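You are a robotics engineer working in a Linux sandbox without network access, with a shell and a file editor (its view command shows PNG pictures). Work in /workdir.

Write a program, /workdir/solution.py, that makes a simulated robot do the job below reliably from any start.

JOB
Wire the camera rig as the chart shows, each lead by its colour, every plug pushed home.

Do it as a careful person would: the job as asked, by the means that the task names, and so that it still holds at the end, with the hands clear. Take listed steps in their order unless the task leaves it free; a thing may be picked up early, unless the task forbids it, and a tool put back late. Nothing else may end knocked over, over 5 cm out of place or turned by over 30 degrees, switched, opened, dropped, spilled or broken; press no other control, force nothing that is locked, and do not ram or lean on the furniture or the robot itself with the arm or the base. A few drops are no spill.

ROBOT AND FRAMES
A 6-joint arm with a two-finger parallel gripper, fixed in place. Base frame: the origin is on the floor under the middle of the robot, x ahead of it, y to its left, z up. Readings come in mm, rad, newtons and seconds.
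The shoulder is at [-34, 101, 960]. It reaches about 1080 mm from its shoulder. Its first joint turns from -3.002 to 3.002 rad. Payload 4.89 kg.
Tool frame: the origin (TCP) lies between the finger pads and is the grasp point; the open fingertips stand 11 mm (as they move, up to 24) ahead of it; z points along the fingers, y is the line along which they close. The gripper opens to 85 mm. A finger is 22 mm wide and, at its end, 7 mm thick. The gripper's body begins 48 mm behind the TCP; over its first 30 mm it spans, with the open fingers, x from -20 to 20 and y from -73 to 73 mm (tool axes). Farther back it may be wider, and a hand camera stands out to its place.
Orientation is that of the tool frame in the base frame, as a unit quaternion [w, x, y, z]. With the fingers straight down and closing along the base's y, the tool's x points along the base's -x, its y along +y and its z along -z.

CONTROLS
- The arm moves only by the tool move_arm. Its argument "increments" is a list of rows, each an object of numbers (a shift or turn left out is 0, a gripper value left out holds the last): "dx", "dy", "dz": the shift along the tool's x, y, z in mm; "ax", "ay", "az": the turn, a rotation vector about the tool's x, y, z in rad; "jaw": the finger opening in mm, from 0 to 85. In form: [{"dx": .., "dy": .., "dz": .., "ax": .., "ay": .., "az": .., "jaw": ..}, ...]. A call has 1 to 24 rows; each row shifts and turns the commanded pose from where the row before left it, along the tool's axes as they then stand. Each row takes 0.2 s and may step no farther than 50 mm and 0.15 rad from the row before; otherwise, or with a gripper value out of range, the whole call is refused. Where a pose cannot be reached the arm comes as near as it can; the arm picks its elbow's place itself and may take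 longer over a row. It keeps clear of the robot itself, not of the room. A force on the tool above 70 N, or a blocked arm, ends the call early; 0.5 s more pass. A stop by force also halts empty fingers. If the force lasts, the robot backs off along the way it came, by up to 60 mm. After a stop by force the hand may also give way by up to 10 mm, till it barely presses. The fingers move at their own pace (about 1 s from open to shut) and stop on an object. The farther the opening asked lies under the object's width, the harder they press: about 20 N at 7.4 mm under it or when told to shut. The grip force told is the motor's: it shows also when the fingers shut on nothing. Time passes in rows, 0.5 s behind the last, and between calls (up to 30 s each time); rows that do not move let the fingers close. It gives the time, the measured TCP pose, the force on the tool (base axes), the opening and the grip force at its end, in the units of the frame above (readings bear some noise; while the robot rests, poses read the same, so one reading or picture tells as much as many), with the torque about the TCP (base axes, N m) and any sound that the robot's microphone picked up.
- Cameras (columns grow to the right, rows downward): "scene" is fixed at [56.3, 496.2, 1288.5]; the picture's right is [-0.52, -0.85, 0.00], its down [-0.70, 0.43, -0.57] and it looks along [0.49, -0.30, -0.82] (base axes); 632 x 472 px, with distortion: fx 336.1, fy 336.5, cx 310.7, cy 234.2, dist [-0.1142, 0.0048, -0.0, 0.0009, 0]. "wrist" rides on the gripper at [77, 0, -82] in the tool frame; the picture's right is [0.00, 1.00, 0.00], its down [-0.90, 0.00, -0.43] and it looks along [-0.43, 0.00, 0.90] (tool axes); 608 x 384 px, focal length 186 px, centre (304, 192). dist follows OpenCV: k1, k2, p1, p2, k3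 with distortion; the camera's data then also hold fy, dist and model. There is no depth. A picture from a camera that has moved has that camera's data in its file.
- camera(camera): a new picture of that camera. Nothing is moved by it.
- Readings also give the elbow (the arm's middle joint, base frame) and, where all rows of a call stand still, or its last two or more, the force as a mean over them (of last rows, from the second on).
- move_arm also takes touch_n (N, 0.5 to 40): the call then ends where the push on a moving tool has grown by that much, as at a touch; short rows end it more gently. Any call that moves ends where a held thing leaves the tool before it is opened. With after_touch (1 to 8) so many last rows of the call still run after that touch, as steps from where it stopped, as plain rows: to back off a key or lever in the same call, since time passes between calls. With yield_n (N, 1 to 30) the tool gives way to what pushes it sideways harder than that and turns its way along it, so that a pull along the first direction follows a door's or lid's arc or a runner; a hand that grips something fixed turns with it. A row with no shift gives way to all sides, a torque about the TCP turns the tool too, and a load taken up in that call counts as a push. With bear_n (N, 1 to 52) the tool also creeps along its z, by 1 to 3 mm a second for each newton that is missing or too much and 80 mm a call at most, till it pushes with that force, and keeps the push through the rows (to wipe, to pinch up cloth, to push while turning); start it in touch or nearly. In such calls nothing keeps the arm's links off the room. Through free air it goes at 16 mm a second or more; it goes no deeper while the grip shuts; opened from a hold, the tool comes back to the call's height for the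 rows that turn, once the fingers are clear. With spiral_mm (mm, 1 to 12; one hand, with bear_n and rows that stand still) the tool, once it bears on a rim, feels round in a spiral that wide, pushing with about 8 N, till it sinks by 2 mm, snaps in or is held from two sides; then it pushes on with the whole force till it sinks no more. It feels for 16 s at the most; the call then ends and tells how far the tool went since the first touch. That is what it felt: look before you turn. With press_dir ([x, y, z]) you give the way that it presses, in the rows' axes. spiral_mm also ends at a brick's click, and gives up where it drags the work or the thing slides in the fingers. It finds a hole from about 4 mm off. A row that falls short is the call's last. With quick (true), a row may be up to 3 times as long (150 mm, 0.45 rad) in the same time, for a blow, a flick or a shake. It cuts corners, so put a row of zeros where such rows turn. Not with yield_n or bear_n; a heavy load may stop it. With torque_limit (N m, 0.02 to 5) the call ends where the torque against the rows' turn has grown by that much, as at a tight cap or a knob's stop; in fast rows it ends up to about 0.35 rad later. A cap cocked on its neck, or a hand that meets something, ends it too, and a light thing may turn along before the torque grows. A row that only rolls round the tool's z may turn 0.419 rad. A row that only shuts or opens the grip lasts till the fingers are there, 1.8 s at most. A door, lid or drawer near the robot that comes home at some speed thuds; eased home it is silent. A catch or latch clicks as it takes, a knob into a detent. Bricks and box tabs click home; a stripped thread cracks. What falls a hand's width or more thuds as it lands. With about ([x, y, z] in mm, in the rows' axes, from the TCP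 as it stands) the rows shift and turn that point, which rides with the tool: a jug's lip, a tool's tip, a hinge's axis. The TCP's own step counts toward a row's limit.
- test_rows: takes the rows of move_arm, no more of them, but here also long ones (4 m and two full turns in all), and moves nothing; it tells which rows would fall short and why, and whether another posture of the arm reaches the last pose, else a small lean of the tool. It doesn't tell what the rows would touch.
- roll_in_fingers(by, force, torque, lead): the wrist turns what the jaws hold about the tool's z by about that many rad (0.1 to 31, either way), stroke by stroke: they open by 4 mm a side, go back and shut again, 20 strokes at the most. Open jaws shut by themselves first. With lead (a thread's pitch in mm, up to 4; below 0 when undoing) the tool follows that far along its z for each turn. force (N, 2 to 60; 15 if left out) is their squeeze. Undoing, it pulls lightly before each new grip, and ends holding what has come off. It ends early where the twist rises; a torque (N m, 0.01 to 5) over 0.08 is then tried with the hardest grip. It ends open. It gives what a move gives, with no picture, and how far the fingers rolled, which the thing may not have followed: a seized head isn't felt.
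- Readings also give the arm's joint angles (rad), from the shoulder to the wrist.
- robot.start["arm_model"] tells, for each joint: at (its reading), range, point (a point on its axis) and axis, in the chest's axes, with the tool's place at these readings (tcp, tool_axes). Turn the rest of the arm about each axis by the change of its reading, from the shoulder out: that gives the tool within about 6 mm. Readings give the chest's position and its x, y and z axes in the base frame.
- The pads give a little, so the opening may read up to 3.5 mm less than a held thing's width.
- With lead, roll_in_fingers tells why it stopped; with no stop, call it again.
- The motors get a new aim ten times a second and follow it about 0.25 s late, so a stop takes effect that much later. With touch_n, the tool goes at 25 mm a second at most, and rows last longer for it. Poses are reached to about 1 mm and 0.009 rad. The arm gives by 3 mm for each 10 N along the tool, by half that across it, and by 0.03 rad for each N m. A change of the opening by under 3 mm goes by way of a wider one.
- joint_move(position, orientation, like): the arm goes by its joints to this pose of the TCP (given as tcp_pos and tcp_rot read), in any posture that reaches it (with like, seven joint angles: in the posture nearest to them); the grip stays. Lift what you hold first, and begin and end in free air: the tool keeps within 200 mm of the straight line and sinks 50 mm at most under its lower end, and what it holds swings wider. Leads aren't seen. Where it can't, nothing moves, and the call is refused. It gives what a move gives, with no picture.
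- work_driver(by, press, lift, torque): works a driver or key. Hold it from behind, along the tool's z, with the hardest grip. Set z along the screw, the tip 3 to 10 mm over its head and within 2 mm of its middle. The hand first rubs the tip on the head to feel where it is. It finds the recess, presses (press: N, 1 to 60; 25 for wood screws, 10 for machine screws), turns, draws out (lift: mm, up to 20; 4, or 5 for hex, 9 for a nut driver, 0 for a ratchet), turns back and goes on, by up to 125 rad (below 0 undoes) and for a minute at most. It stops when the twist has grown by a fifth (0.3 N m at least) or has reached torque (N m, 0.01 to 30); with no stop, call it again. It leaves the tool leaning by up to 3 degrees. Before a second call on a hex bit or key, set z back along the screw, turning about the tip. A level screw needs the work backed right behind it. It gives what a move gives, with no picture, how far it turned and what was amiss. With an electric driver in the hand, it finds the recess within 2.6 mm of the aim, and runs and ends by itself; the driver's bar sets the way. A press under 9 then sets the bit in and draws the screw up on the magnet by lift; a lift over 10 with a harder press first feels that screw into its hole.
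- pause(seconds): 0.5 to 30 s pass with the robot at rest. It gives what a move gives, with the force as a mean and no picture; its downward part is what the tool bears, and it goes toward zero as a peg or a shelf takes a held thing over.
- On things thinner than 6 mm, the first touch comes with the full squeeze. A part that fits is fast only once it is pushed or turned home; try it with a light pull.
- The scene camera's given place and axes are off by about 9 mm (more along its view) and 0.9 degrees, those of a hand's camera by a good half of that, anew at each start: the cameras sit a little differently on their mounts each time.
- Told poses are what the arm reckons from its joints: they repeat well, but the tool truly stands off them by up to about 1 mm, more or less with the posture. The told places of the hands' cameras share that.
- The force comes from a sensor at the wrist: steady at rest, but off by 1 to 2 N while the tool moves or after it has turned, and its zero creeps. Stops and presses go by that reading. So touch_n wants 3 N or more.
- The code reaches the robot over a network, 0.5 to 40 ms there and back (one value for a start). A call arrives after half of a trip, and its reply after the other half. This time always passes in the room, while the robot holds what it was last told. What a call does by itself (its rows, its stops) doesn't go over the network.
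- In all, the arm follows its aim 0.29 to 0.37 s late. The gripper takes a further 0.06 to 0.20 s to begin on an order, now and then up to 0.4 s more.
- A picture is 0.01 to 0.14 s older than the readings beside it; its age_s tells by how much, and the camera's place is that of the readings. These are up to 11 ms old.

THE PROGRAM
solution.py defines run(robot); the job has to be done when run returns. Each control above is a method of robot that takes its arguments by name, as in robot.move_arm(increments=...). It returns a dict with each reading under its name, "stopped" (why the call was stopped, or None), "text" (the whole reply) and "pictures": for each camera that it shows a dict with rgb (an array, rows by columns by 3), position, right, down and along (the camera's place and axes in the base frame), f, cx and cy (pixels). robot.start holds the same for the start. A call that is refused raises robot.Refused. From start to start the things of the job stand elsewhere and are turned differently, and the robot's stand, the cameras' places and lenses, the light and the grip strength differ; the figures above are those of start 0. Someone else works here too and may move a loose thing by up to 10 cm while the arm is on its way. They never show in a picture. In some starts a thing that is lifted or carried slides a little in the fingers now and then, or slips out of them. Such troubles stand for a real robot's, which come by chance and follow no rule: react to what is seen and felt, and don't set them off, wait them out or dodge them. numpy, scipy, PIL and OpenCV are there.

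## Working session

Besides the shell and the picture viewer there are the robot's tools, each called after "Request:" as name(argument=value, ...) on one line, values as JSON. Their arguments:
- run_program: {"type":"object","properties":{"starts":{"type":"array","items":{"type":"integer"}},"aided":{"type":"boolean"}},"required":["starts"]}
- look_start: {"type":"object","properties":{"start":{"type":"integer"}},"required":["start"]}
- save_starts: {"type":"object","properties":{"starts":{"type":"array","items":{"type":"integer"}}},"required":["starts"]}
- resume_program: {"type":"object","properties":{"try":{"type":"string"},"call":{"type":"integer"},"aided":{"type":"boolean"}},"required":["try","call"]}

Start 0 reads:
clock: 0.0
tcp_pos: [402.6, 505.1, 1026.2]
tcp_rot: [0.0, -0.001, 1.0, 0.0]
force: [0.0, 0.0, 0.0]
ft_torque: [0.0, 0.0, 0.0]
width: 85.0
grasp_force: 0.0
joint angles: [0.752, 0.278, 0.0, 1.552, 1.829, 1.571, 0.752]
elbow: [140.0, 85.1, 1369.1]
chest position: [0.1, -0.1, 959.9]
chest axes: [[1.0, 0.0004, 0.0], [-0.0004, 1.0, 0.0], [0.0, 0.0, 1.0]]
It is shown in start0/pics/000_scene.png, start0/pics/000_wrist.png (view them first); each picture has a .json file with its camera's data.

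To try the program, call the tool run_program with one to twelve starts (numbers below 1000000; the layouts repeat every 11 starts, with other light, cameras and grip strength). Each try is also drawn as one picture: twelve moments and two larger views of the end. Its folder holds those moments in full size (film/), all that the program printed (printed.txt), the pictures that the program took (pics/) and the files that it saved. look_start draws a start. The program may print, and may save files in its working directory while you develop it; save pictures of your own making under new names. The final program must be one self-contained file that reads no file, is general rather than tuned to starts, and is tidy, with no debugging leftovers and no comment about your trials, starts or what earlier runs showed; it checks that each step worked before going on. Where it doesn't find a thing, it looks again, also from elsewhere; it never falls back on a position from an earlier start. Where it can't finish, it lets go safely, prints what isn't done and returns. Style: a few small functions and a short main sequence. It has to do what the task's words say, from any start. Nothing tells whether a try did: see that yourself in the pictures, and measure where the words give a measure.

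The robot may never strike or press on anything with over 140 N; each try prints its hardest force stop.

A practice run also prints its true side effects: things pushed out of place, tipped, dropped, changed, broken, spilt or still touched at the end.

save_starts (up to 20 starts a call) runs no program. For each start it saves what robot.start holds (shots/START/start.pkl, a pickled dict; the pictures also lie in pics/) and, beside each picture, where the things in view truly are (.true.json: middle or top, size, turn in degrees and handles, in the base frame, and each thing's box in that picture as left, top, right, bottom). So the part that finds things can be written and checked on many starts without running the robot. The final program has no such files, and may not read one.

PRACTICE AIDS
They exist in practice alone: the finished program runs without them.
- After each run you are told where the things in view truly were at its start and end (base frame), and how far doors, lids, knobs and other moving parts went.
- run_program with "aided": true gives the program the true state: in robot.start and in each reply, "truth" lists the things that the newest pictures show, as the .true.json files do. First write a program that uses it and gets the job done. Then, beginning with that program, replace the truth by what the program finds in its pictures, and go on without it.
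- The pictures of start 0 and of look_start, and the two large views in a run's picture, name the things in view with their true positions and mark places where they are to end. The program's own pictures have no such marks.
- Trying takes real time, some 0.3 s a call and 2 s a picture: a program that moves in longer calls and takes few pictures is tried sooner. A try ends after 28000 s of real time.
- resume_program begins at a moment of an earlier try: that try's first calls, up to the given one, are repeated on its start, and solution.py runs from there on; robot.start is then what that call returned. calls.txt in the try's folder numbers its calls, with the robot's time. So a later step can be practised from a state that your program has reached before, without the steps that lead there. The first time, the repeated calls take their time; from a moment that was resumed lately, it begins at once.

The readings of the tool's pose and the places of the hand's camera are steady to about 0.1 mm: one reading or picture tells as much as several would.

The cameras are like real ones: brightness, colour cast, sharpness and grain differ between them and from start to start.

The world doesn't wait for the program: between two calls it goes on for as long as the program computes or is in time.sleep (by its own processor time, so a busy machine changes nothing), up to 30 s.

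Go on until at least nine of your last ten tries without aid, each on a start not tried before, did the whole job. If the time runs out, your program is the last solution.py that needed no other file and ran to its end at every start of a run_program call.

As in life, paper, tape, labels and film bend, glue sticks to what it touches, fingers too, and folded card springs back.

```bash
cd /workdir; ls -laR . | head -50; cat start0/pics/*.json; nproc; free -g; python3 -V
```

```text
.:
total 16
drwxr-xr-x  4 agent agent 4096 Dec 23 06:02 .
drwxr-xr-x 22 root  root  4096 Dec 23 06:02 ..
drwxr-xr-x  2 agent agent 4096 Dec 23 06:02 pics
drwxr-xr-x  3 agent agent 4096 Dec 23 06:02 start0

./pics:
total 8
drwxr-xr-x 2 agent agent 4096 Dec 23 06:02 .
drwxr-xr-x 4 agent agent 4096 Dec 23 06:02 ..

./start0:
total 12
drwxr-xr-x 3 agent agent 4096 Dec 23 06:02 .
drwxr-xr-x 4 agent agent 4096 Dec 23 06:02 ..
drwxr-xr-x 2 agent agent 4096 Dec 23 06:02 pics

./start0/pics:
total 780
drwxr-xr-x 2 agent agent   4096 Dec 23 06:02 .
drwxr-xr-x 3 agent agent   4096 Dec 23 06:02 ..
-rw-r--r-- 1 agent agent    271 Jan  1  1970 000_scene.json
-rw-r--r-- 1 agent agent 422193 Jan  1  1970 000_scene.png
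-rw-r--r-- 1 agent agent    195 Jan  1  1970 000_wrist.json
-rw-r--r-- 1 agent agent 355847 Jan  1  1970 000_wrist.png
{"position": [56.3, 496.2, 1288.5], "right": [-0.5201, -0.8541, 0.0], "down": [-0.6989, 0.4255, -0.5749], "along": [0.4911, -0.299, -0.8182], "f": 336.1, "cx": 310.7, "cy": 234.2, "fy": 336.5, "dist": [-0.1142, 0.0048, -0.0, 0.0009, 0], "model": "radial", "age_s": 0.089}{"position": [326.4, 503.8, 1107.7], "right": [-0.0016, 1.0, -0.0022], "down": [0.9032, 0.0023, 0.4292], "along": [0.4292, -0.0013, -0.9033], "f": 186.1, "cx": 304.0, "cy": 192.0, "age_s": 0.033}2
               total        used        free      shared  buff/cache   available
Mem:               3           0           3           0           0           3
Swap:              0           0           0
Python 3.13.15
```

View /workdir/start0/pics/000_scene.png

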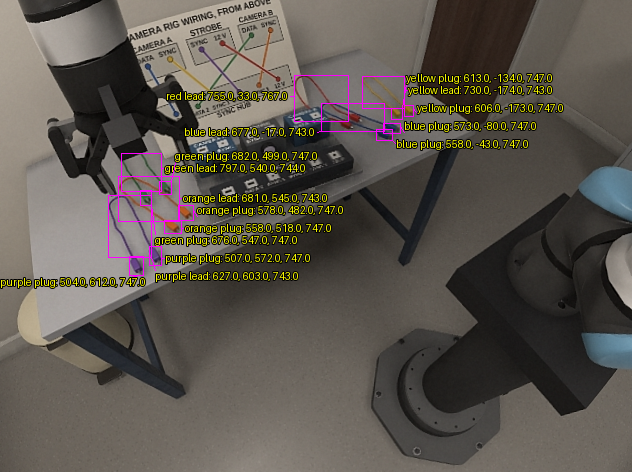

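View /workdir/start0/pics/000_wrist.png

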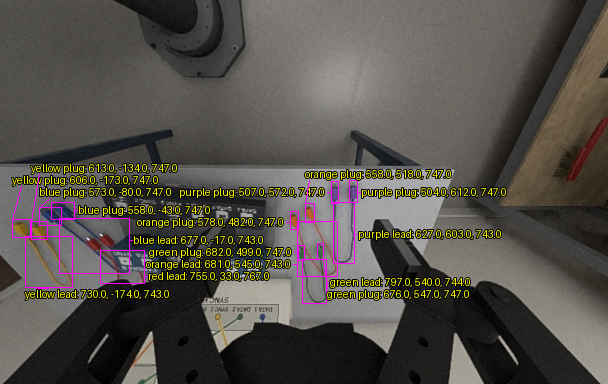

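Request:
save_starts(starts=[0,1,2,3,4,5,6,7,8,9,10])

```text
shots/0: start.pkl, pics/000_scene.true.json, pics/000_wrist.true.json
shots/1: start.pkl, pics/000_scene.true.json, pics/000_wrist.true.json
shots/2: start.pkl, pics/000_scene.true.json, pics/000_wrist.true.json
shots/3: start.pkl, pics/000_scene.true.json, pics/000_wrist.true.json
shots/4: start.pkl, pics/000_scene.true.json, pics/000_wrist.true.json
shots/5: start.pkl, pics/000_scene.true.json, pics/000_wrist.true.json
shots/6: start.pkl, pics/000_scene.true.json, pics/000_wrist.true.json
shots/7: start.pkl, pics/000_scene.true.json, pics/000_wrist.true.json
shots/8: start.pkl, pics/000_scene.true.json, pics/000_wrist.true.json
shots/9: start.pkl, pics/000_scene.true.json, pics/000_wrist.true.json
shots/10: start.pkl, pics/000_scene.true.json, pics/000_wrist.true.json
```

Request:
look_start(start=1)

```text
clock: 0.0
tcp_pos: [557.2, 63.0, 1086.4]
tcp_rot: [0.001, 0.0, 1.0, -0.001]
force: [0.0, 0.0, 0.0]
ft_torque: [0.0, 0.0, 0.0]
width: 85.2
grasp_force: 0.1
joint angles: [-0.145, -0.014, 0.0, 1.73, 1.719, 1.573, -0.145]
elbow: [55.0, 8.1, 1384.8]
chest position: [0.1, 0.1, 960.0]
chest axes: [[1.0, 0.0004, 0.0], [-0.0004, 1.0, 0.0], [0.0, 0.0, 1.0]]
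pictures: runs/002_start1/pics/000_scene.png, runs/002_start1/pics/000_wrist.png
```

```bash
cd /workdir; ls -R shots/0 runs; cat shots/0/pics/000_scene.true.json; echo; cat shots/0/pics/000_wrist.true.json; python3 -c "
import pickle
s=pickle.load(open('shots/0/start.pkl','rb'))
for k,v in s.items():
    if k=='pictures':
        for c,p in v.items():
            print(c,{a:(b if a!='rgb' else b.shape) for a,b in p.items()})
    else: print(k,v)
"; pip list 2>/dev/null
```

```text
runs:
002_start1

runs/002_start1:
pics

runs/002_start1/pics:
000_scene.json
000_scene.png
000_wrist.json
000_wrist.png

shots/0:
pics
start.pkl

shots/0/pics:
000_scene.json
000_scene.png
000_scene.true.json
000_wrist.json
000_wrist.png
000_wrist.true.json
{"time_s": 0.0, "things": [{"name": "blue lead", "centre": [677.0, -17.0, 743.0], "corners": [[578.0, -35.0, 747.0], [593.0, -72.0, 747.0], [760.0, -2.0, 742.0], [747.0, 27.0, 742.0]], "top_z": 747.0, "box": [321, 103, 384, 131]}, {"name": "blue plug", "centre": [573.0, -80.0, 747.0], "size": [14.0, 14.0, 46.0], "yaw": 41.0, "tilt": 90, "foot_top_z": [740.0, 754.0], "box": [383, 123, 400, 133]}, {"name": "blue plug", "centre": [558.0, -43.0, 747.0], "size": [14.0, 14.0, 46.0], "yaw": -49.0, "tilt": 90, "foot_top_z": [740.0, 754.0], "box": [376, 129, 392, 140]}, {"name": "green lead", "centre": [797.0, 540.0, 744.0], "corners": [[696.0, 550.0, 747.0], [702.0, 502.0, 747.0], [882.0, 538.0, 742.0], [878.0, 568.0, 742.0]], "top_z": 747.0, "box": [121, 153, 161, 191]}, {"name": "green plug", "centre": [682.0, 499.0, 747.0], "size": [14.0, 14.0, 46.0], "yaw": 114.0, "tilt": 90, "foot_top_z": [740.0, 754.0], "box": [159, 181, 171, 194]}, {"name": "green plug", "centre": [676.0, 547.0, 747.0], "size": [14.0, 14.0, 46.0], "yaw": 8.0, "tilt": 89,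 "foot_top_z": [740.0, 754.0], "box": [140, 190, 151, 205]}, {"name": "yellow lead", "centre": [730.0, -174.0, 743.0], "corners": [[630.0, -177.0, 747.0], [813.0, -203.0, 742.0], [814.0, -172.0, 742.0], [636.0, -138.0, 747.0]], "top_z": 747.0, "box": [362, 76, 404, 108]}, {"name": "yellow plug", "centre": [606.0, -173.0, 747.0], "size": [14.0, 14.0, 51.0], "yaw": -30.0, "tilt": 90, "foot_top_z": [740.0, 754.0], "box": [404, 105, 413, 116]}, {"name": "yellow plug", "centre": [613.0, -134.0, 747.0], "size": [14.0, 14.0, 51.0], "yaw": -41.0, "tilt": 90, "foot_top_z": [740.0, 754.0], "box": [391, 108, 402, 119]}, {"name": "purple lead", "centre": [627.0, 603.0, 743.0], "corners": [[527.0, 614.0, 747.0], [530.0, 574.0, 747.0], [715.0, 596.0, 742.0], [708.0, 627.0, 742.0]], "top_z": 747.0, "box": [108, 195, 151, 257]}, {"name": "purple plug", "centre": [507.0, 572.0, 747.0], "size": [14.0, 14.0, 51.0], "yaw": 26.0, "tilt": 90, "foot_top_z": [740.0, 754.0], "box": [149, 246, 161, 265]}, {"name": "purple plug", "centre": [504.0, 612.0, 747.0], "size": [14.0, 14.0, 51.0], "yaw": -20.0, "tilt": 90, "foot_top_z": [740.0, 754.0], "box": [129, 256, 143, 275]}, {"name": "orange lead", "centre": [681.0, 545.0, 743.0], "corners": [[579.0, 527.0, 747.0], [601.0, 488.0, 747.0], [765.0, 564.0, 742.0], [752.0, 593.0, 742.0]], "top_z": 747.0, "box": [118, 176, 179, 221]}, {"name": "orange plug", "centre": [578.0, 482.0, 747.0], "size": [14.0, 14.0, 51.0], "yaw": 15.0, "tilt": 90, "foot_top_z": [740.0, 754.0], "box": [178, 205, 193, 220]}, {"name": "orange plug", "centre": [558.0, 518.0, 747.0], "size": [14.0, 14.0, 51.0], "yaw": -124.0, "tilt": 90, "foot_top_z": [740.0, 754.0], "box": [164, 220, 181, 233]}, {"name": "red lead", "centre": [755.0, 33.0, 767.0], "corners": [[663.0, 23.0, 747.0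], [676.0, -15.0, 747.0], [815.0, 25.0, 803.0], [801.0, 79.0, 799.0]], "top_z": 814.0, "box": [294, 75, 348, 121]}]}
{"time_s": 0.0, "things": [{"name": "blue lead", "centre": [677.0, -17.0, 743.0], "corners": [[578.0, -35.0, 747.0], [593.0, -72.0, 747.0], [760.0, -2.0, 742.0], [747.0, 27.0, 742.0]], "top_z": 747.0, "box": [59, 218, 129, 273]}, {"name": "blue plug", "centre": [573.0, -80.0, 747.0], "size": [14.0, 14.0, 46.0], "yaw": 41.0, "tilt": 90, "foot_top_z": [740.0, 754.0], "box": [39, 207, 61, 225]}, {"name": "blue plug", "centre": [558.0, -43.0, 747.0], "size": [14.0, 14.0, 46.0], "yaw": -49.0, "tilt": 90, "foot_top_z": [740.0, 754.0], "box": [51, 202, 74, 219]}, {"name": "green lead", "centre": [797.0, 540.0, 744.0], "corners": [[696.0, 550.0, 747.0], [702.0, 502.0, 747.0], [882.0, 538.0, 742.0], [878.0, 568.0, 742.0]], "top_z": 747.0, "box": [302, 259, 326, 303]}, {"name": "green plug", "centre": [682.0, 499.0, 747.0], "size": [14.0, 14.0, 46.0], "yaw": 114.0, "tilt": 90, "foot_top_z": [740.0, 754.0], "box": [298, 245, 304, 260]}, {"name": "green plug", "centre": [676.0, 547.0, 747.0], "size": [14.0, 14.0, 46.0], "yaw": 8.0, "tilt": 89, "foot_top_z": [740.0, 754.0], "box": [317, 243, 323, 259]}, {"name": "yellow lead", "centre": [730.0, -174.0, 743.0], "corners": [[630.0, -177.0, 747.0], [813.0, -203.0, 742.0], [814.0, -172.0, 742.0], [636.0, -138.0, 747.0]], "top_z": 747.0, "box": [25, 236, 72, 287]}, {"name": "yellow plug", "centre": [606.0, -173.0, 747.0], "size": [14.0, 14.0, 51.0], "yaw": -30.0, "tilt": 90, "foot_top_z": [740.0, 754.0], "box": [12, 219, 30, 237]}, {"name": "yellow plug", "centre": [613.0, -134.0, 747.0], "size": [14.0, 14.0, 51.0], "yaw": -41.0, "tilt": 90, "foot_top_z": [740.0, 754.0], "box": [31, 221, 47, 239]}, {"name": "purple lead", "centre":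 [627.0, 603.0, 743.0], "corners": [[527.0, 614.0, 747.0], [530.0, 574.0, 747.0], [715.0, 596.0, 742.0], [708.0, 627.0, 742.0]], "top_z": 747.0, "box": [333, 202, 354, 263]}, {"name": "purple plug", "centre": [507.0, 572.0, 747.0], "size": [14.0, 14.0, 51.0], "yaw": 26.0, "tilt": 90, "foot_top_z": [740.0, 754.0], "box": [331, 181, 338, 203]}, {"name": "purple plug", "centre": [504.0, 612.0, 747.0], "size": [14.0, 14.0, 51.0], "yaw": -20.0, "tilt": 90, "foot_top_z": [740.0, 754.0], "box": [349, 180, 357, 202]}, {"name": "orange lead", "centre": [681.0, 545.0, 743.0], "corners": [[579.0, 527.0, 747.0], [601.0, 488.0, 747.0], [765.0, 564.0, 742.0], [752.0, 593.0, 742.0]], "top_z": 747.0, "box": [297, 221, 337, 276]}, {"name": "orange plug", "centre": [578.0, 482.0, 747.0], "size": [14.0, 14.0, 51.0], "yaw": 15.0, "tilt": 90, "foot_top_z": [740.0, 754.0], "box": [290, 211, 298, 229]}, {"name": "orange plug", "centre": [558.0, 518.0, 747.0], "size": [14.0, 14.0, 51.0], "yaw": -124.0, "tilt": 90, "foot_top_z": [740.0, 754.0], "box": [305, 203, 314, 222]}, {"name": "red lead", "centre": [755.0, 33.0, 767.0], "corners": [[663.0, 23.0, 747.0], [676.0, -15.0, 747.0], [815.0, 25.0, 803.0], [801.0, 79.0, 799.0]], "top_z": 814.0, "box": [100, 250, 144, 283]}]}stopped None
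text clock: 0.0
tcp_pos: [402.6, 505.1, 1026.2]
tcp_rot: [0.0, -0.001, 1.0, 0.0]
force: [0.0, 0.0, 0.0]
ft_torque: [0.0, 0.0, 0.0]
width: 85.0
grasp_force: 0.0
joint angles: [0.752, 0.278, 0.0, 1.552, 1.829, 1.571, 0.752]
elbow: [140.0, 85.1, 1369.1]
chest position: [0.1, -0.1, 959.9]
chest axes: [[1.0, 0.0004, 0.0], [-0.0004, 1.0, 0.0], [0.0, 0.0, 1.0]]
clock 0.0
tcp_pos [402.6, 505.1, 1026.2]
tcp_rot [0.0, -0.001, 1.0, 0.0]
force [0.0, 0.0, 0.0]
ft_torque [0.0, 0.0, 0.0]
width 85.0
grasp_force 0.0
joint angles [0.752, 0.278, 0.0, 1.552, 1.829, 1.571, 0.752]
elbow [140.0, 85.1, 1369.1]
chest position [0.1, -0.1, 959.9]
chest axes [[1.0, 0.0004, 0.0], [-0.0004, 1.0, 0.0], [0.0, 0.0, 1.0]]
scene {'position': array([  56.3,  496.2, 1288.5]), 'right': array([-0.5201, -0.8541,  0.    ]), 'down': array([-0.6989,  0.4255, -0.5749]), 'along': array([ 0.4911, -0.299 , -0.8182]), 'f': 336.1, 'cx': 310.7, 'cy': 234.2, 'fy': 336.5, 'dist': array([-0.1142,  0.0048, -0.    ,  0.0009,  0.    ]), 'model': 'radial', 'age_s': 0.089, 'rgb': (472, 632, 3)}
wrist {'position': array([ 326.4,  503.8, 1107.7]), 'right': array([-0.0016,  1.    , -0.0022]), 'down': array([0.9032, 0.0023, 0.4292]), 'along': array([ 0.4292, -0.0013, -0.9033]), 'f': 186.1, 'cx': 304.0, 'cy': 192.0, 'age_s': 0.033, 'rgb': (384, 608, 3)}
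arm_model {'at': [0.75311, 0.27768, 0.0, 1.55195, 1.82928, 1.57045, 0.75171], 'range': [[-2.96706, 2.96706], [-1.65806, 1.95477], [0.0, 0.0], [0.03491, 2.86234], [-1.15192, 4.76475], [-2.96706, 2.96706], [-3.05433, 3.05433]], 'point': [[60.0, 0.0, 0.0], [-34.4, 100.7, 0.0], [-34.4, 100.7, 0.0], [140.2, 84.8, 408.7], [416.7, 343.9, 308.4], [329.8, 436.6, 308.4], [402.7, 505.0, 208.4]], 'axis': [[0.0, 0.0, 1.0], [-0.6839, 0.7296, 0.0], [0.0, 0.0, 0.0], [-0.6839, 0.7296, 0.0], [0.6839, -0.7296, 0.0], [-0.7296, -0.6839, 0.0003], [-0.0004, 0.0001, -1.0]], 'slides': [False, False, False, False, False, False, False], 'tcp': [402.7, 505.0, 66.3], 'tool_axes': [[-1.0, -0.0014, 0.0004], [-0.0014, 1.0, 0.0001], [-0.0004, 0.0001, -1.0]]}
```

View /workdir/runs/002_start1/pics/000_scene.png

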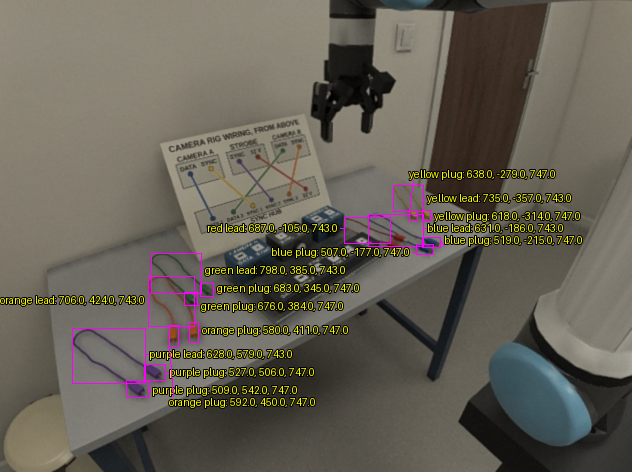

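View /workdir/runs/002_start1/pics/000_wrist.png

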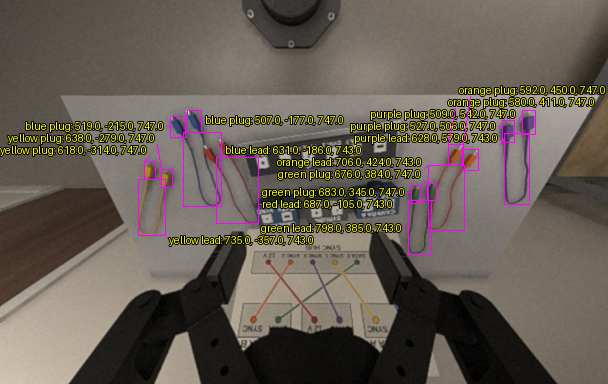

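```bash
cd /workdir; mkdir -p v; cat > mont.py <<'E'
import sys,cv2,numpy as np
def mont(files,out,cols=2,scale=1):
    ims=[cv2.imread(f) if isinstance(f,str) else f for f in files]
    ims=[cv2.resize(i,None,fx=scale,fy=scale,interpolation=cv2.INTER_CUBIC) for i in ims]
    h=max(i.shape[0] for i in ims);w=max(i.shape[1] for i in ims)
    rows=(len(ims)+cols-1)//cols
    M=np.zeros((rows*h,cols*w,3),np.uint8)
    for k,i in enumerate(ims):
        M[k//cols*h:k//cols*h+i.shape[0],k%cols*w:k%cols*w+i.shape[1]]=i
    cv2.imwrite(out,M)
if __name__=='__main__':
    mont(sys.argv[4:],sys.argv[1],int(sys.argv[2]),float(sys.argv[3]))
E
python3 mont.py v/a.png 3 1 shots/{0,1,2,3,4,5}/pics/000_scene.png; python3 mont.py v/b.png 3 1 shots/{6,7,8,9,10}/pics/000_scene.png; python3 mont.py v/c.png 3 1 shots/{0,1,2,3,4,5,6,7,8,9,10}/pics/000_wrist.png
python3 -c "
import pickle,json
for i in range(11):
    s=pickle.load(open(f'shots/{i}/start.pkl','rb'))
    print(i,s['tcp_pos'],s['tcp_rot'],s['chest position'],s['joint angles'])
    for c,p in s['pictures'].items(): print('   ',c,p['position'],p['along'],p['f'],p['cx'],p['cy'],p['rgb'].shape,p.get('dist'))
    for t in json.load(open(f'shots/{i}/pics/000_scene.true.json'))['things']:
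        if 'plug' in t['name']: print('      ',t['name'],t['centre'],t['size'])
        elif 'lead' not in t['name']: print(t)
"
```

```text
0 [402.6, 505.1, 1026.2] [0.0, -0.001, 1.0, 0.0] [0.1, -0.1, 959.9] [0.752, 0.278, 0.0, 1.552, 1.829, 1.571, 0.752]
    scene [  56.3  496.2 1288.5] [ 0.4911 -0.299  -0.8182] 336.1 310.7 234.2 (472, 632, 3) [-0.1142  0.0048 -0.      0.0009  0.    ]
    wrist [ 326.4  503.8 1107.7] [ 0.4292 -0.0013 -0.9033] 186.1 304.0 192.0 (384, 608, 3) None
       blue plug [573.0, -80.0, 747.0] [14.0, 14.0, 46.0]
       blue plug [558.0, -43.0, 747.0] [14.0, 14.0, 46.0]
       green plug [682.0, 499.0, 747.0] [14.0, 14.0, 46.0]
       green plug [676.0, 547.0, 747.0] [14.0, 14.0, 46.0]
       yellow plug [606.0, -173.0, 747.0] [14.0, 14.0, 51.0]
       yellow plug [613.0, -134.0, 747.0] [14.0, 14.0, 51.0]
       purple plug [507.0, 572.0, 747.0] [14.0, 14.0, 51.0]
       purple plug [504.0, 612.0, 747.0] [14.0, 14.0, 51.0]
       orange plug [578.0, 482.0, 747.0] [14.0, 14.0, 51.0]
       orange plug [558.0, 518.0, 747.0] [14.0, 14.0, 51.0]
1 [557.2, 63.0, 1086.4] [0.001, 0.0, 1.0, -0.001] [0.1, 0.1, 960.0] [-0.145, -0.014, 0.0, 1.73, 1.719, 1.573, -0.145]
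    scene [  58.7  493.9 1291.8] [ 0.6752 -0.4793 -0.5607] 364.0 310.7 234.2 (472, 632, 3) [-0.1142  0.0048 -0.      0.0009  0.    ]
    wrist [ 479.2   62.3 1167.6] [ 0.4329 -0.0023 -0.9014] 186.1 304.0 192.0 (384, 608, 3) None
       blue plug [519.0, -215.0, 747.0] [14.0, 14.0, 46.0]
       blue plug [507.0, -177.0, 747.0] [14.0, 14.0, 46.0]
       green plug [683.0, 345.0, 747.0] [14.0, 14.0, 46.0]
       green plug [676.0, 384.0, 747.0] [14.0, 14.0, 46.0]
       yellow plug [618.0, -314.0, 747.0] [14.0, 14.0, 51.0]
       yellow plug [638.0, -279.0, 747.0] [14.0, 14.0, 51.0]
       purple plug [527.0, 506.0, 747.0] [14.0, 14.0, 51.0]
       purple plug [509.0, 542.0, 747.0] [14.0, 14.0, 51.0]
       orange plug [580.0, 411.0, 747.0] [14.0, 14.0, 51.0]
       orange plug [592.0, 450.0, 747.0] [14.0, 14.0, 51.0]
2 [483.6, 382.4, 1094.0] [-0.001, 0.0, 1.0, 0.0] [0.0, -0.1, 959.8] [0.497, 0.154, 0.0, 1.529, 1.682, 1.571, 0.497]
    scene [ 407.3 -495.1 1449.8] [ 0.5715  0.3873 -0.7235] 335.8 310.7 234.2 (472, 632, 3) [-0.1142  0.0048 -0.      0.0009  0.    ]
    wrist [ 406.1  381.8 1175.4] [ 4.283e-01  8.000e-04 -9.036e-01] 186.1 304.0 192.0 (384, 608, 3) None
       blue plug [715.0, -285.0, 747.0] [14.0, 14.0, 46.0]
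       blue plug [713.0, -245.0, 747.0] [14.0, 14.0, 46.0]
       green plug [623.0, 286.0, 747.0] [14.0, 14.0, 46.0]
       green plug [622.0, 326.0, 747.0] [14.0, 14.0, 46.0]
       yellow plug [575.0, -395.0, 747.0] [14.0, 14.0, 51.0]
       yellow plug [592.0, -359.0, 747.0] [14.0, 14.0, 51.0]
       purple plug [580.0, 466.0, 747.0] [14.0, 14.0, 51.0]
       purple plug [599.0, 501.0, 747.0] [14.0, 14.0, 51.0]
       orange plug [692.0, 362.0, 747.0] [14.0, 14.0, 51.0]
       orange plug [667.0, 395.0, 747.0] [14.0, 14.0, 51.0]
3 [559.3, 38.1, 1022.2] [0.0, 0.001, 1.0, 0.0] [-0.1, -0.0, 960.0] [-0.194, 0.023, 0.0, 1.861, 1.883, 1.571, -0.194]
    scene [  55.6  641.9 1450.8] [ 0.4327 -0.6351 -0.6398] 392.8 310.7 234.2 (472, 632, 3) [-0.1142  0.0048 -0.      0.0009  0.    ]
    wrist [ 483.2   38.7 1103.7] [ 4.308e-01 -2.000e-04 -9.024e-01] 186.1 304.0 192.0 (384, 608, 3) None
       blue plug [631.0, -257.0, 747.0] [14.0, 14.0, 46.0]
       blue plug [618.0, -220.0, 747.0] [14.0, 14.0, 46.0]
       green plug [605.0, 217.0, 747.0] [14.0, 14.0, 46.0]
       green plug [602.0, 257.0, 747.0] [14.0, 14.0, 46.0]
       yellow plug [644.0, -374.0, 747.0] [14.0, 14.0, 51.0]
       yellow plug [640.0, -334.0, 747.0] [14.0, 14.0, 51.0]
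       purple plug [762.0, 488.0, 747.0] [14.0, 14.0, 51.0]
       purple plug [784.0, 522.0, 747.0] [14.0, 14.0, 51.0]
       orange plug [675.0, 339.0, 747.0] [14.0, 14.0, 51.0]
       orange plug [691.0, 376.0, 747.0] [14.0, 14.0, 51.0]
4 [478.8, -94.3, 1043.6] [0.0, -0.001, 1.0, 0.0] [-0.0, -0.1, 959.9] [-0.539, -0.173, 0.0, 1.983, 1.812, 1.571, -0.539]
    scene [ 225.5  492.7 1290.2] [ 0.4358 -0.5758 -0.6918] 346.0 310.7 234.2 (472, 632, 3) [-0.1142  0.0048 -0.      0.0009  0.    ]
    wrist [ 401.3  -93.3 1124.9] [ 4.304e-01  1.000e-04 -9.027e-01] 186.1 304.0 192.0 (384, 608, 3) None
       blue plug [624.0, -133.0, 747.0] [14.0, 14.0, 46.0]
       blue plug [635.0, -95.0, 747.0] [14.0, 14.0, 46.0]
       green plug [742.0, 423.0, 747.0] [14.0, 14.0, 46.0]
       green plug [750.0, 442.0, 747.0] [14.0, 14.0, 46.0]
       yellow plug [590.0, -227.0, 747.0] [14.0, 14.0, 51.0]
       yellow plug [571.0, -192.0, 747.0] [14.0, 14.0, 51.0]
       purple plug [571.0, 567.0, 747.0] [14.0, 14.0, 51.0]
       purple plug [575.0, 606.0, 747.0] [14.0, 14.0, 51.0]
       orange plug [638.0, 517.0, 747.0] [14.0, 14.0, 51.0]
       orange plug [645.0, 556.0, 747.0] [14.0, 14.0, 51.0]
5 [521.3, 222.0, 1044.7] [0.0, 0.0, 1.0, 0.0] [-0.1, 0.0, 960.0] [0.183, 0.035, 0.0, 1.789, 1.824, 1.571, 0.183]
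    scene [  59.9  496.8 1451.6] [ 0.7718 -0.2533 -0.5832] 383.1 310.7 234.2 (472, 632, 3) [-0.1142  0.0048 -0.      0.0009  0.    ]
    wrist [ 443.2  221.7 1126.2] [ 4.298e-01  3.000e-04 -9.029e-01] 186.1 304.0 192.0 (384, 608, 3) None
       blue plug [688.0, -185.0, 747.0] [14.0, 14.0, 46.0]
       blue plug [698.0, -146.0, 747.0] [14.0, 14.0, 46.0]
       green plug [699.0, 388.0, 747.0] [14.0, 14.0, 46.0]
       green plug [703.0, 429.0, 747.0] [14.0, 14.0, 46.0]
       yellow plug [562.0, -294.0, 747.0] [14.0, 14.0, 51.0]
       yellow plug [545.0, -258.0, 747.0] [14.0, 14.0, 51.0]
       purple plug [509.0, 414.0, 747.0] [14.0, 14.0, 51.0]
       purple plug [520.0, 452.0, 747.0] [14.0, 14.0, 51.0]
       orange plug [611.0, 477.0, 747.0] [14.0, 14.0, 51.0]
       orange plug [590.0, 511.0, 747.0] [14.0, 14.0, 51.0]
6 [565.2, -229.5, 1046.6] [0.0, -0.001, 1.0, -0.001] [-0.0, 0.3, 959.9] [-0.67, 0.136, 0.0, 1.674, 1.81, 1.573, -0.672]
    scene [  59.8 -493.2 1294.2] [ 0.7656  0.5258 -0.3707] 352.2 310.7 234.2 (472, 632, 3) [-0.1142  0.0048 -0.      0.0009  0.    ]
    wrist [ 489.4 -229.5 1127.9] [ 4.303e-01  3.000e-04 -9.027e-01] 186.1 304.0 192.0 (384, 608, 3) None
       blue plug [626.0, -222.0, 747.0] [14.0, 14.0, 46.0]
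       blue plug [609.0, -186.0, 747.0] [14.0, 14.0, 46.0]
       green plug [485.0, 353.0, 747.0] [14.0, 14.0, 46.0]
       green plug [473.0, 391.0, 747.0] [14.0, 14.0, 46.0]
       yellow plug [585.0, -349.0, 747.0] [14.0, 14.0, 51.0]
       yellow plug [569.0, -313.0, 747.0] [14.0, 14.0, 51.0]
       purple plug [613.0, 473.0, 747.0] [14.0, 14.0, 51.0]
       purple plug [611.0, 514.0, 747.0] [14.0, 14.0, 51.0]
       orange plug [480.0, 438.0, 747.0] [14.0, 14.0, 51.0]
       orange plug [465.0, 475.0, 747.0] [14.0, 14.0, 51.0]
7 [562.5, 300.9, 1078.2] [0.0, -0.001, 1.0, -0.001] [-0.1, 0.1, 960.0] [0.309, 0.195, 0.0, 1.52, 1.716, 1.571, 0.307]
    scene [ 406.9 -643.1 1450.7] [ 0.5412  0.5388 -0.6456] 342.4 310.7 234.2 (472, 632, 3) [-0.1142  0.0048 -0.      0.0009  0.    ]
    wrist [ 486.4  300.  1159.6] [ 4.303e-01  4.000e-04 -9.027e-01] 186.1 304.0 192.0 (384, 608, 3) None
       blue plug [643.0, -131.0, 747.0] [14.0, 14.0, 46.0]
       blue plug [625.0, -94.0, 747.0] [14.0, 14.0, 46.0]
       green plug [712.0, 489.0, 747.0] [14.0, 14.0, 46.0]
       green plug [715.0, 528.0, 747.0] [14.0, 14.0, 46.0]
       yellow plug [633.0, -223.0, 747.0] [14.0, 14.0, 51.0]
       yellow plug [635.0, -183.0, 747.0] [14.0, 14.0, 51.0]
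       purple plug [570.0, 622.0, 747.0] [14.0, 14.0, 51.0]
       purple plug [556.0, 659.0, 747.0] [14.0, 14.0, 51.0]
       orange plug [611.0, 468.0, 747.0] [14.0, 14.0, 51.0]
       orange plug [612.0, 508.0, 747.0] [14.0, 14.0, 51.0]
8 [495.8, -308.5, 1095.2] [0.0, 0.0, 1.0, -0.001] [-0.0, 0.1, 959.9] [-0.869, 0.065, 0.0, 1.625, 1.691, 1.573, -0.869]
    scene [  58.3 -498.5 1449.4] [ 0.6496  0.1165 -0.7513] 343.7 310.7 234.2 (472, 632, 3) [-0.1142  0.0048 -0.      0.0009  0.    ]
    wrist [ 419.4 -307.2 1176.7] [ 4.296e-01  6.000e-04 -9.030e-01] 186.1 304.0 192.0 (384, 608, 3) None
       blue plug [712.0, -288.0, 747.0] [14.0, 14.0, 46.0]
       blue plug [722.0, -251.0, 747.0] [14.0, 14.0, 46.0]
       green plug [775.0, 284.0, 747.0] [14.0, 14.0, 46.0]
       green plug [755.0, 319.0, 747.0] [14.0, 14.0, 46.0]
       yellow plug [644.0, -396.0, 747.0] [14.0, 14.0, 51.0]
       yellow plug [628.0, -360.0, 747.0] [14.0, 14.0, 51.0]
       purple plug [721.0, 469.0, 747.0] [14.0, 14.0, 51.0]
       purple plug [739.0, 505.0, 747.0] [14.0, 14.0, 51.0]
       orange plug [618.0, 328.0, 747.0] [14.0, 14.0, 51.0]
       orange plug [620.0, 369.0, 747.0] [14.0, 14.0, 51.0]
9 [629.6, -6.6, 1065.9] [0.0, -0.001, 1.0, 0.0] [0.1, 0.0, 960.1] [-0.25, 0.161, 0.0, 1.593, 1.756, 1.571, -0.251]
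    scene [ 228.2  494.4 1290.9] [ 0.6392 -0.4425 -0.629 ] 370.8 310.7 234.2 (472, 632, 3) [-0.1142  0.0048 -0.      0.0009  0.    ]
    wrist [ 553.3   -5.9 1147.2] [ 0.4302 -0.001  -0.9027] 186.1 304.0 192.0 (384, 608, 3) None
       blue plug [559.0, -267.0, 747.0] [14.0, 14.0, 46.0]
       blue plug [550.0, -228.0, 747.0] [14.0, 14.0, 46.0]
       green plug [649.0, 277.0, 747.0] [14.0, 14.0, 46.0]
       green plug [647.0, 317.0, 747.0] [14.0, 14.0, 46.0]
       yellow plug [755.0, -379.0, 747.0] [14.0, 14.0, 51.0]
       yellow plug [745.0, -340.0, 747.0] [14.0, 14.0, 51.0]
       purple plug [658.0, 497.0, 747.0] [14.0, 14.0, 51.0]
       purple plug [637.0, 531.0, 747.0] [14.0, 14.0, 51.0]
       orange plug [550.0, 343.0, 747.0] [14.0, 14.0, 51.0]
       orange plug [551.0, 383.0, 747.0] [14.0, 14.0, 51.0]
10 [452.6, 245.8, 1105.6] [0.001, 0.0, 1.0, 0.0] [-0.2, -0.1, 960.0] [0.265, -0.112, 0.0, 1.772, 1.662, 1.571, 0.265]
    scene [ 404.7 -642.  1450.2] [ 0.366   0.6265 -0.6881] 339.2 310.7 234.2 (472, 632, 3) [-0.1142  0.0048 -0.      0.0009  0.    ]
    wrist [ 374.4  245.1 1186.8] [ 4.322e-01 -4.000e-04 -9.018e-01] 186.1 304.0 192.0 (384, 608, 3) None
       blue plug [768.0, -280.0, 747.0] [14.0, 14.0, 46.0]
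       blue plug [790.0, -247.0, 747.0] [14.0, 14.0, 46.0]
       green plug [784.0, 282.0, 747.0] [14.0, 14.0, 46.0]
       green plug [792.0, 321.0, 747.0] [14.0, 14.0, 46.0]
       yellow plug [707.0, -406.0, 747.0] [14.0, 14.0, 51.0]
       yellow plug [725.0, -371.0, 747.0] [14.0, 14.0, 51.0]
       purple plug [706.0, 445.0, 747.0] [14.0, 14.0, 51.0]
       purple plug [713.0, 484.0, 747.0] [14.0, 14.0, 51.0]
       orange plug [680.0, 331.0, 747.0] [14.0, 14.0, 51.0]
       orange plug [697.0, 367.0, 747.0] [14.0, 14.0, 51.0]
```

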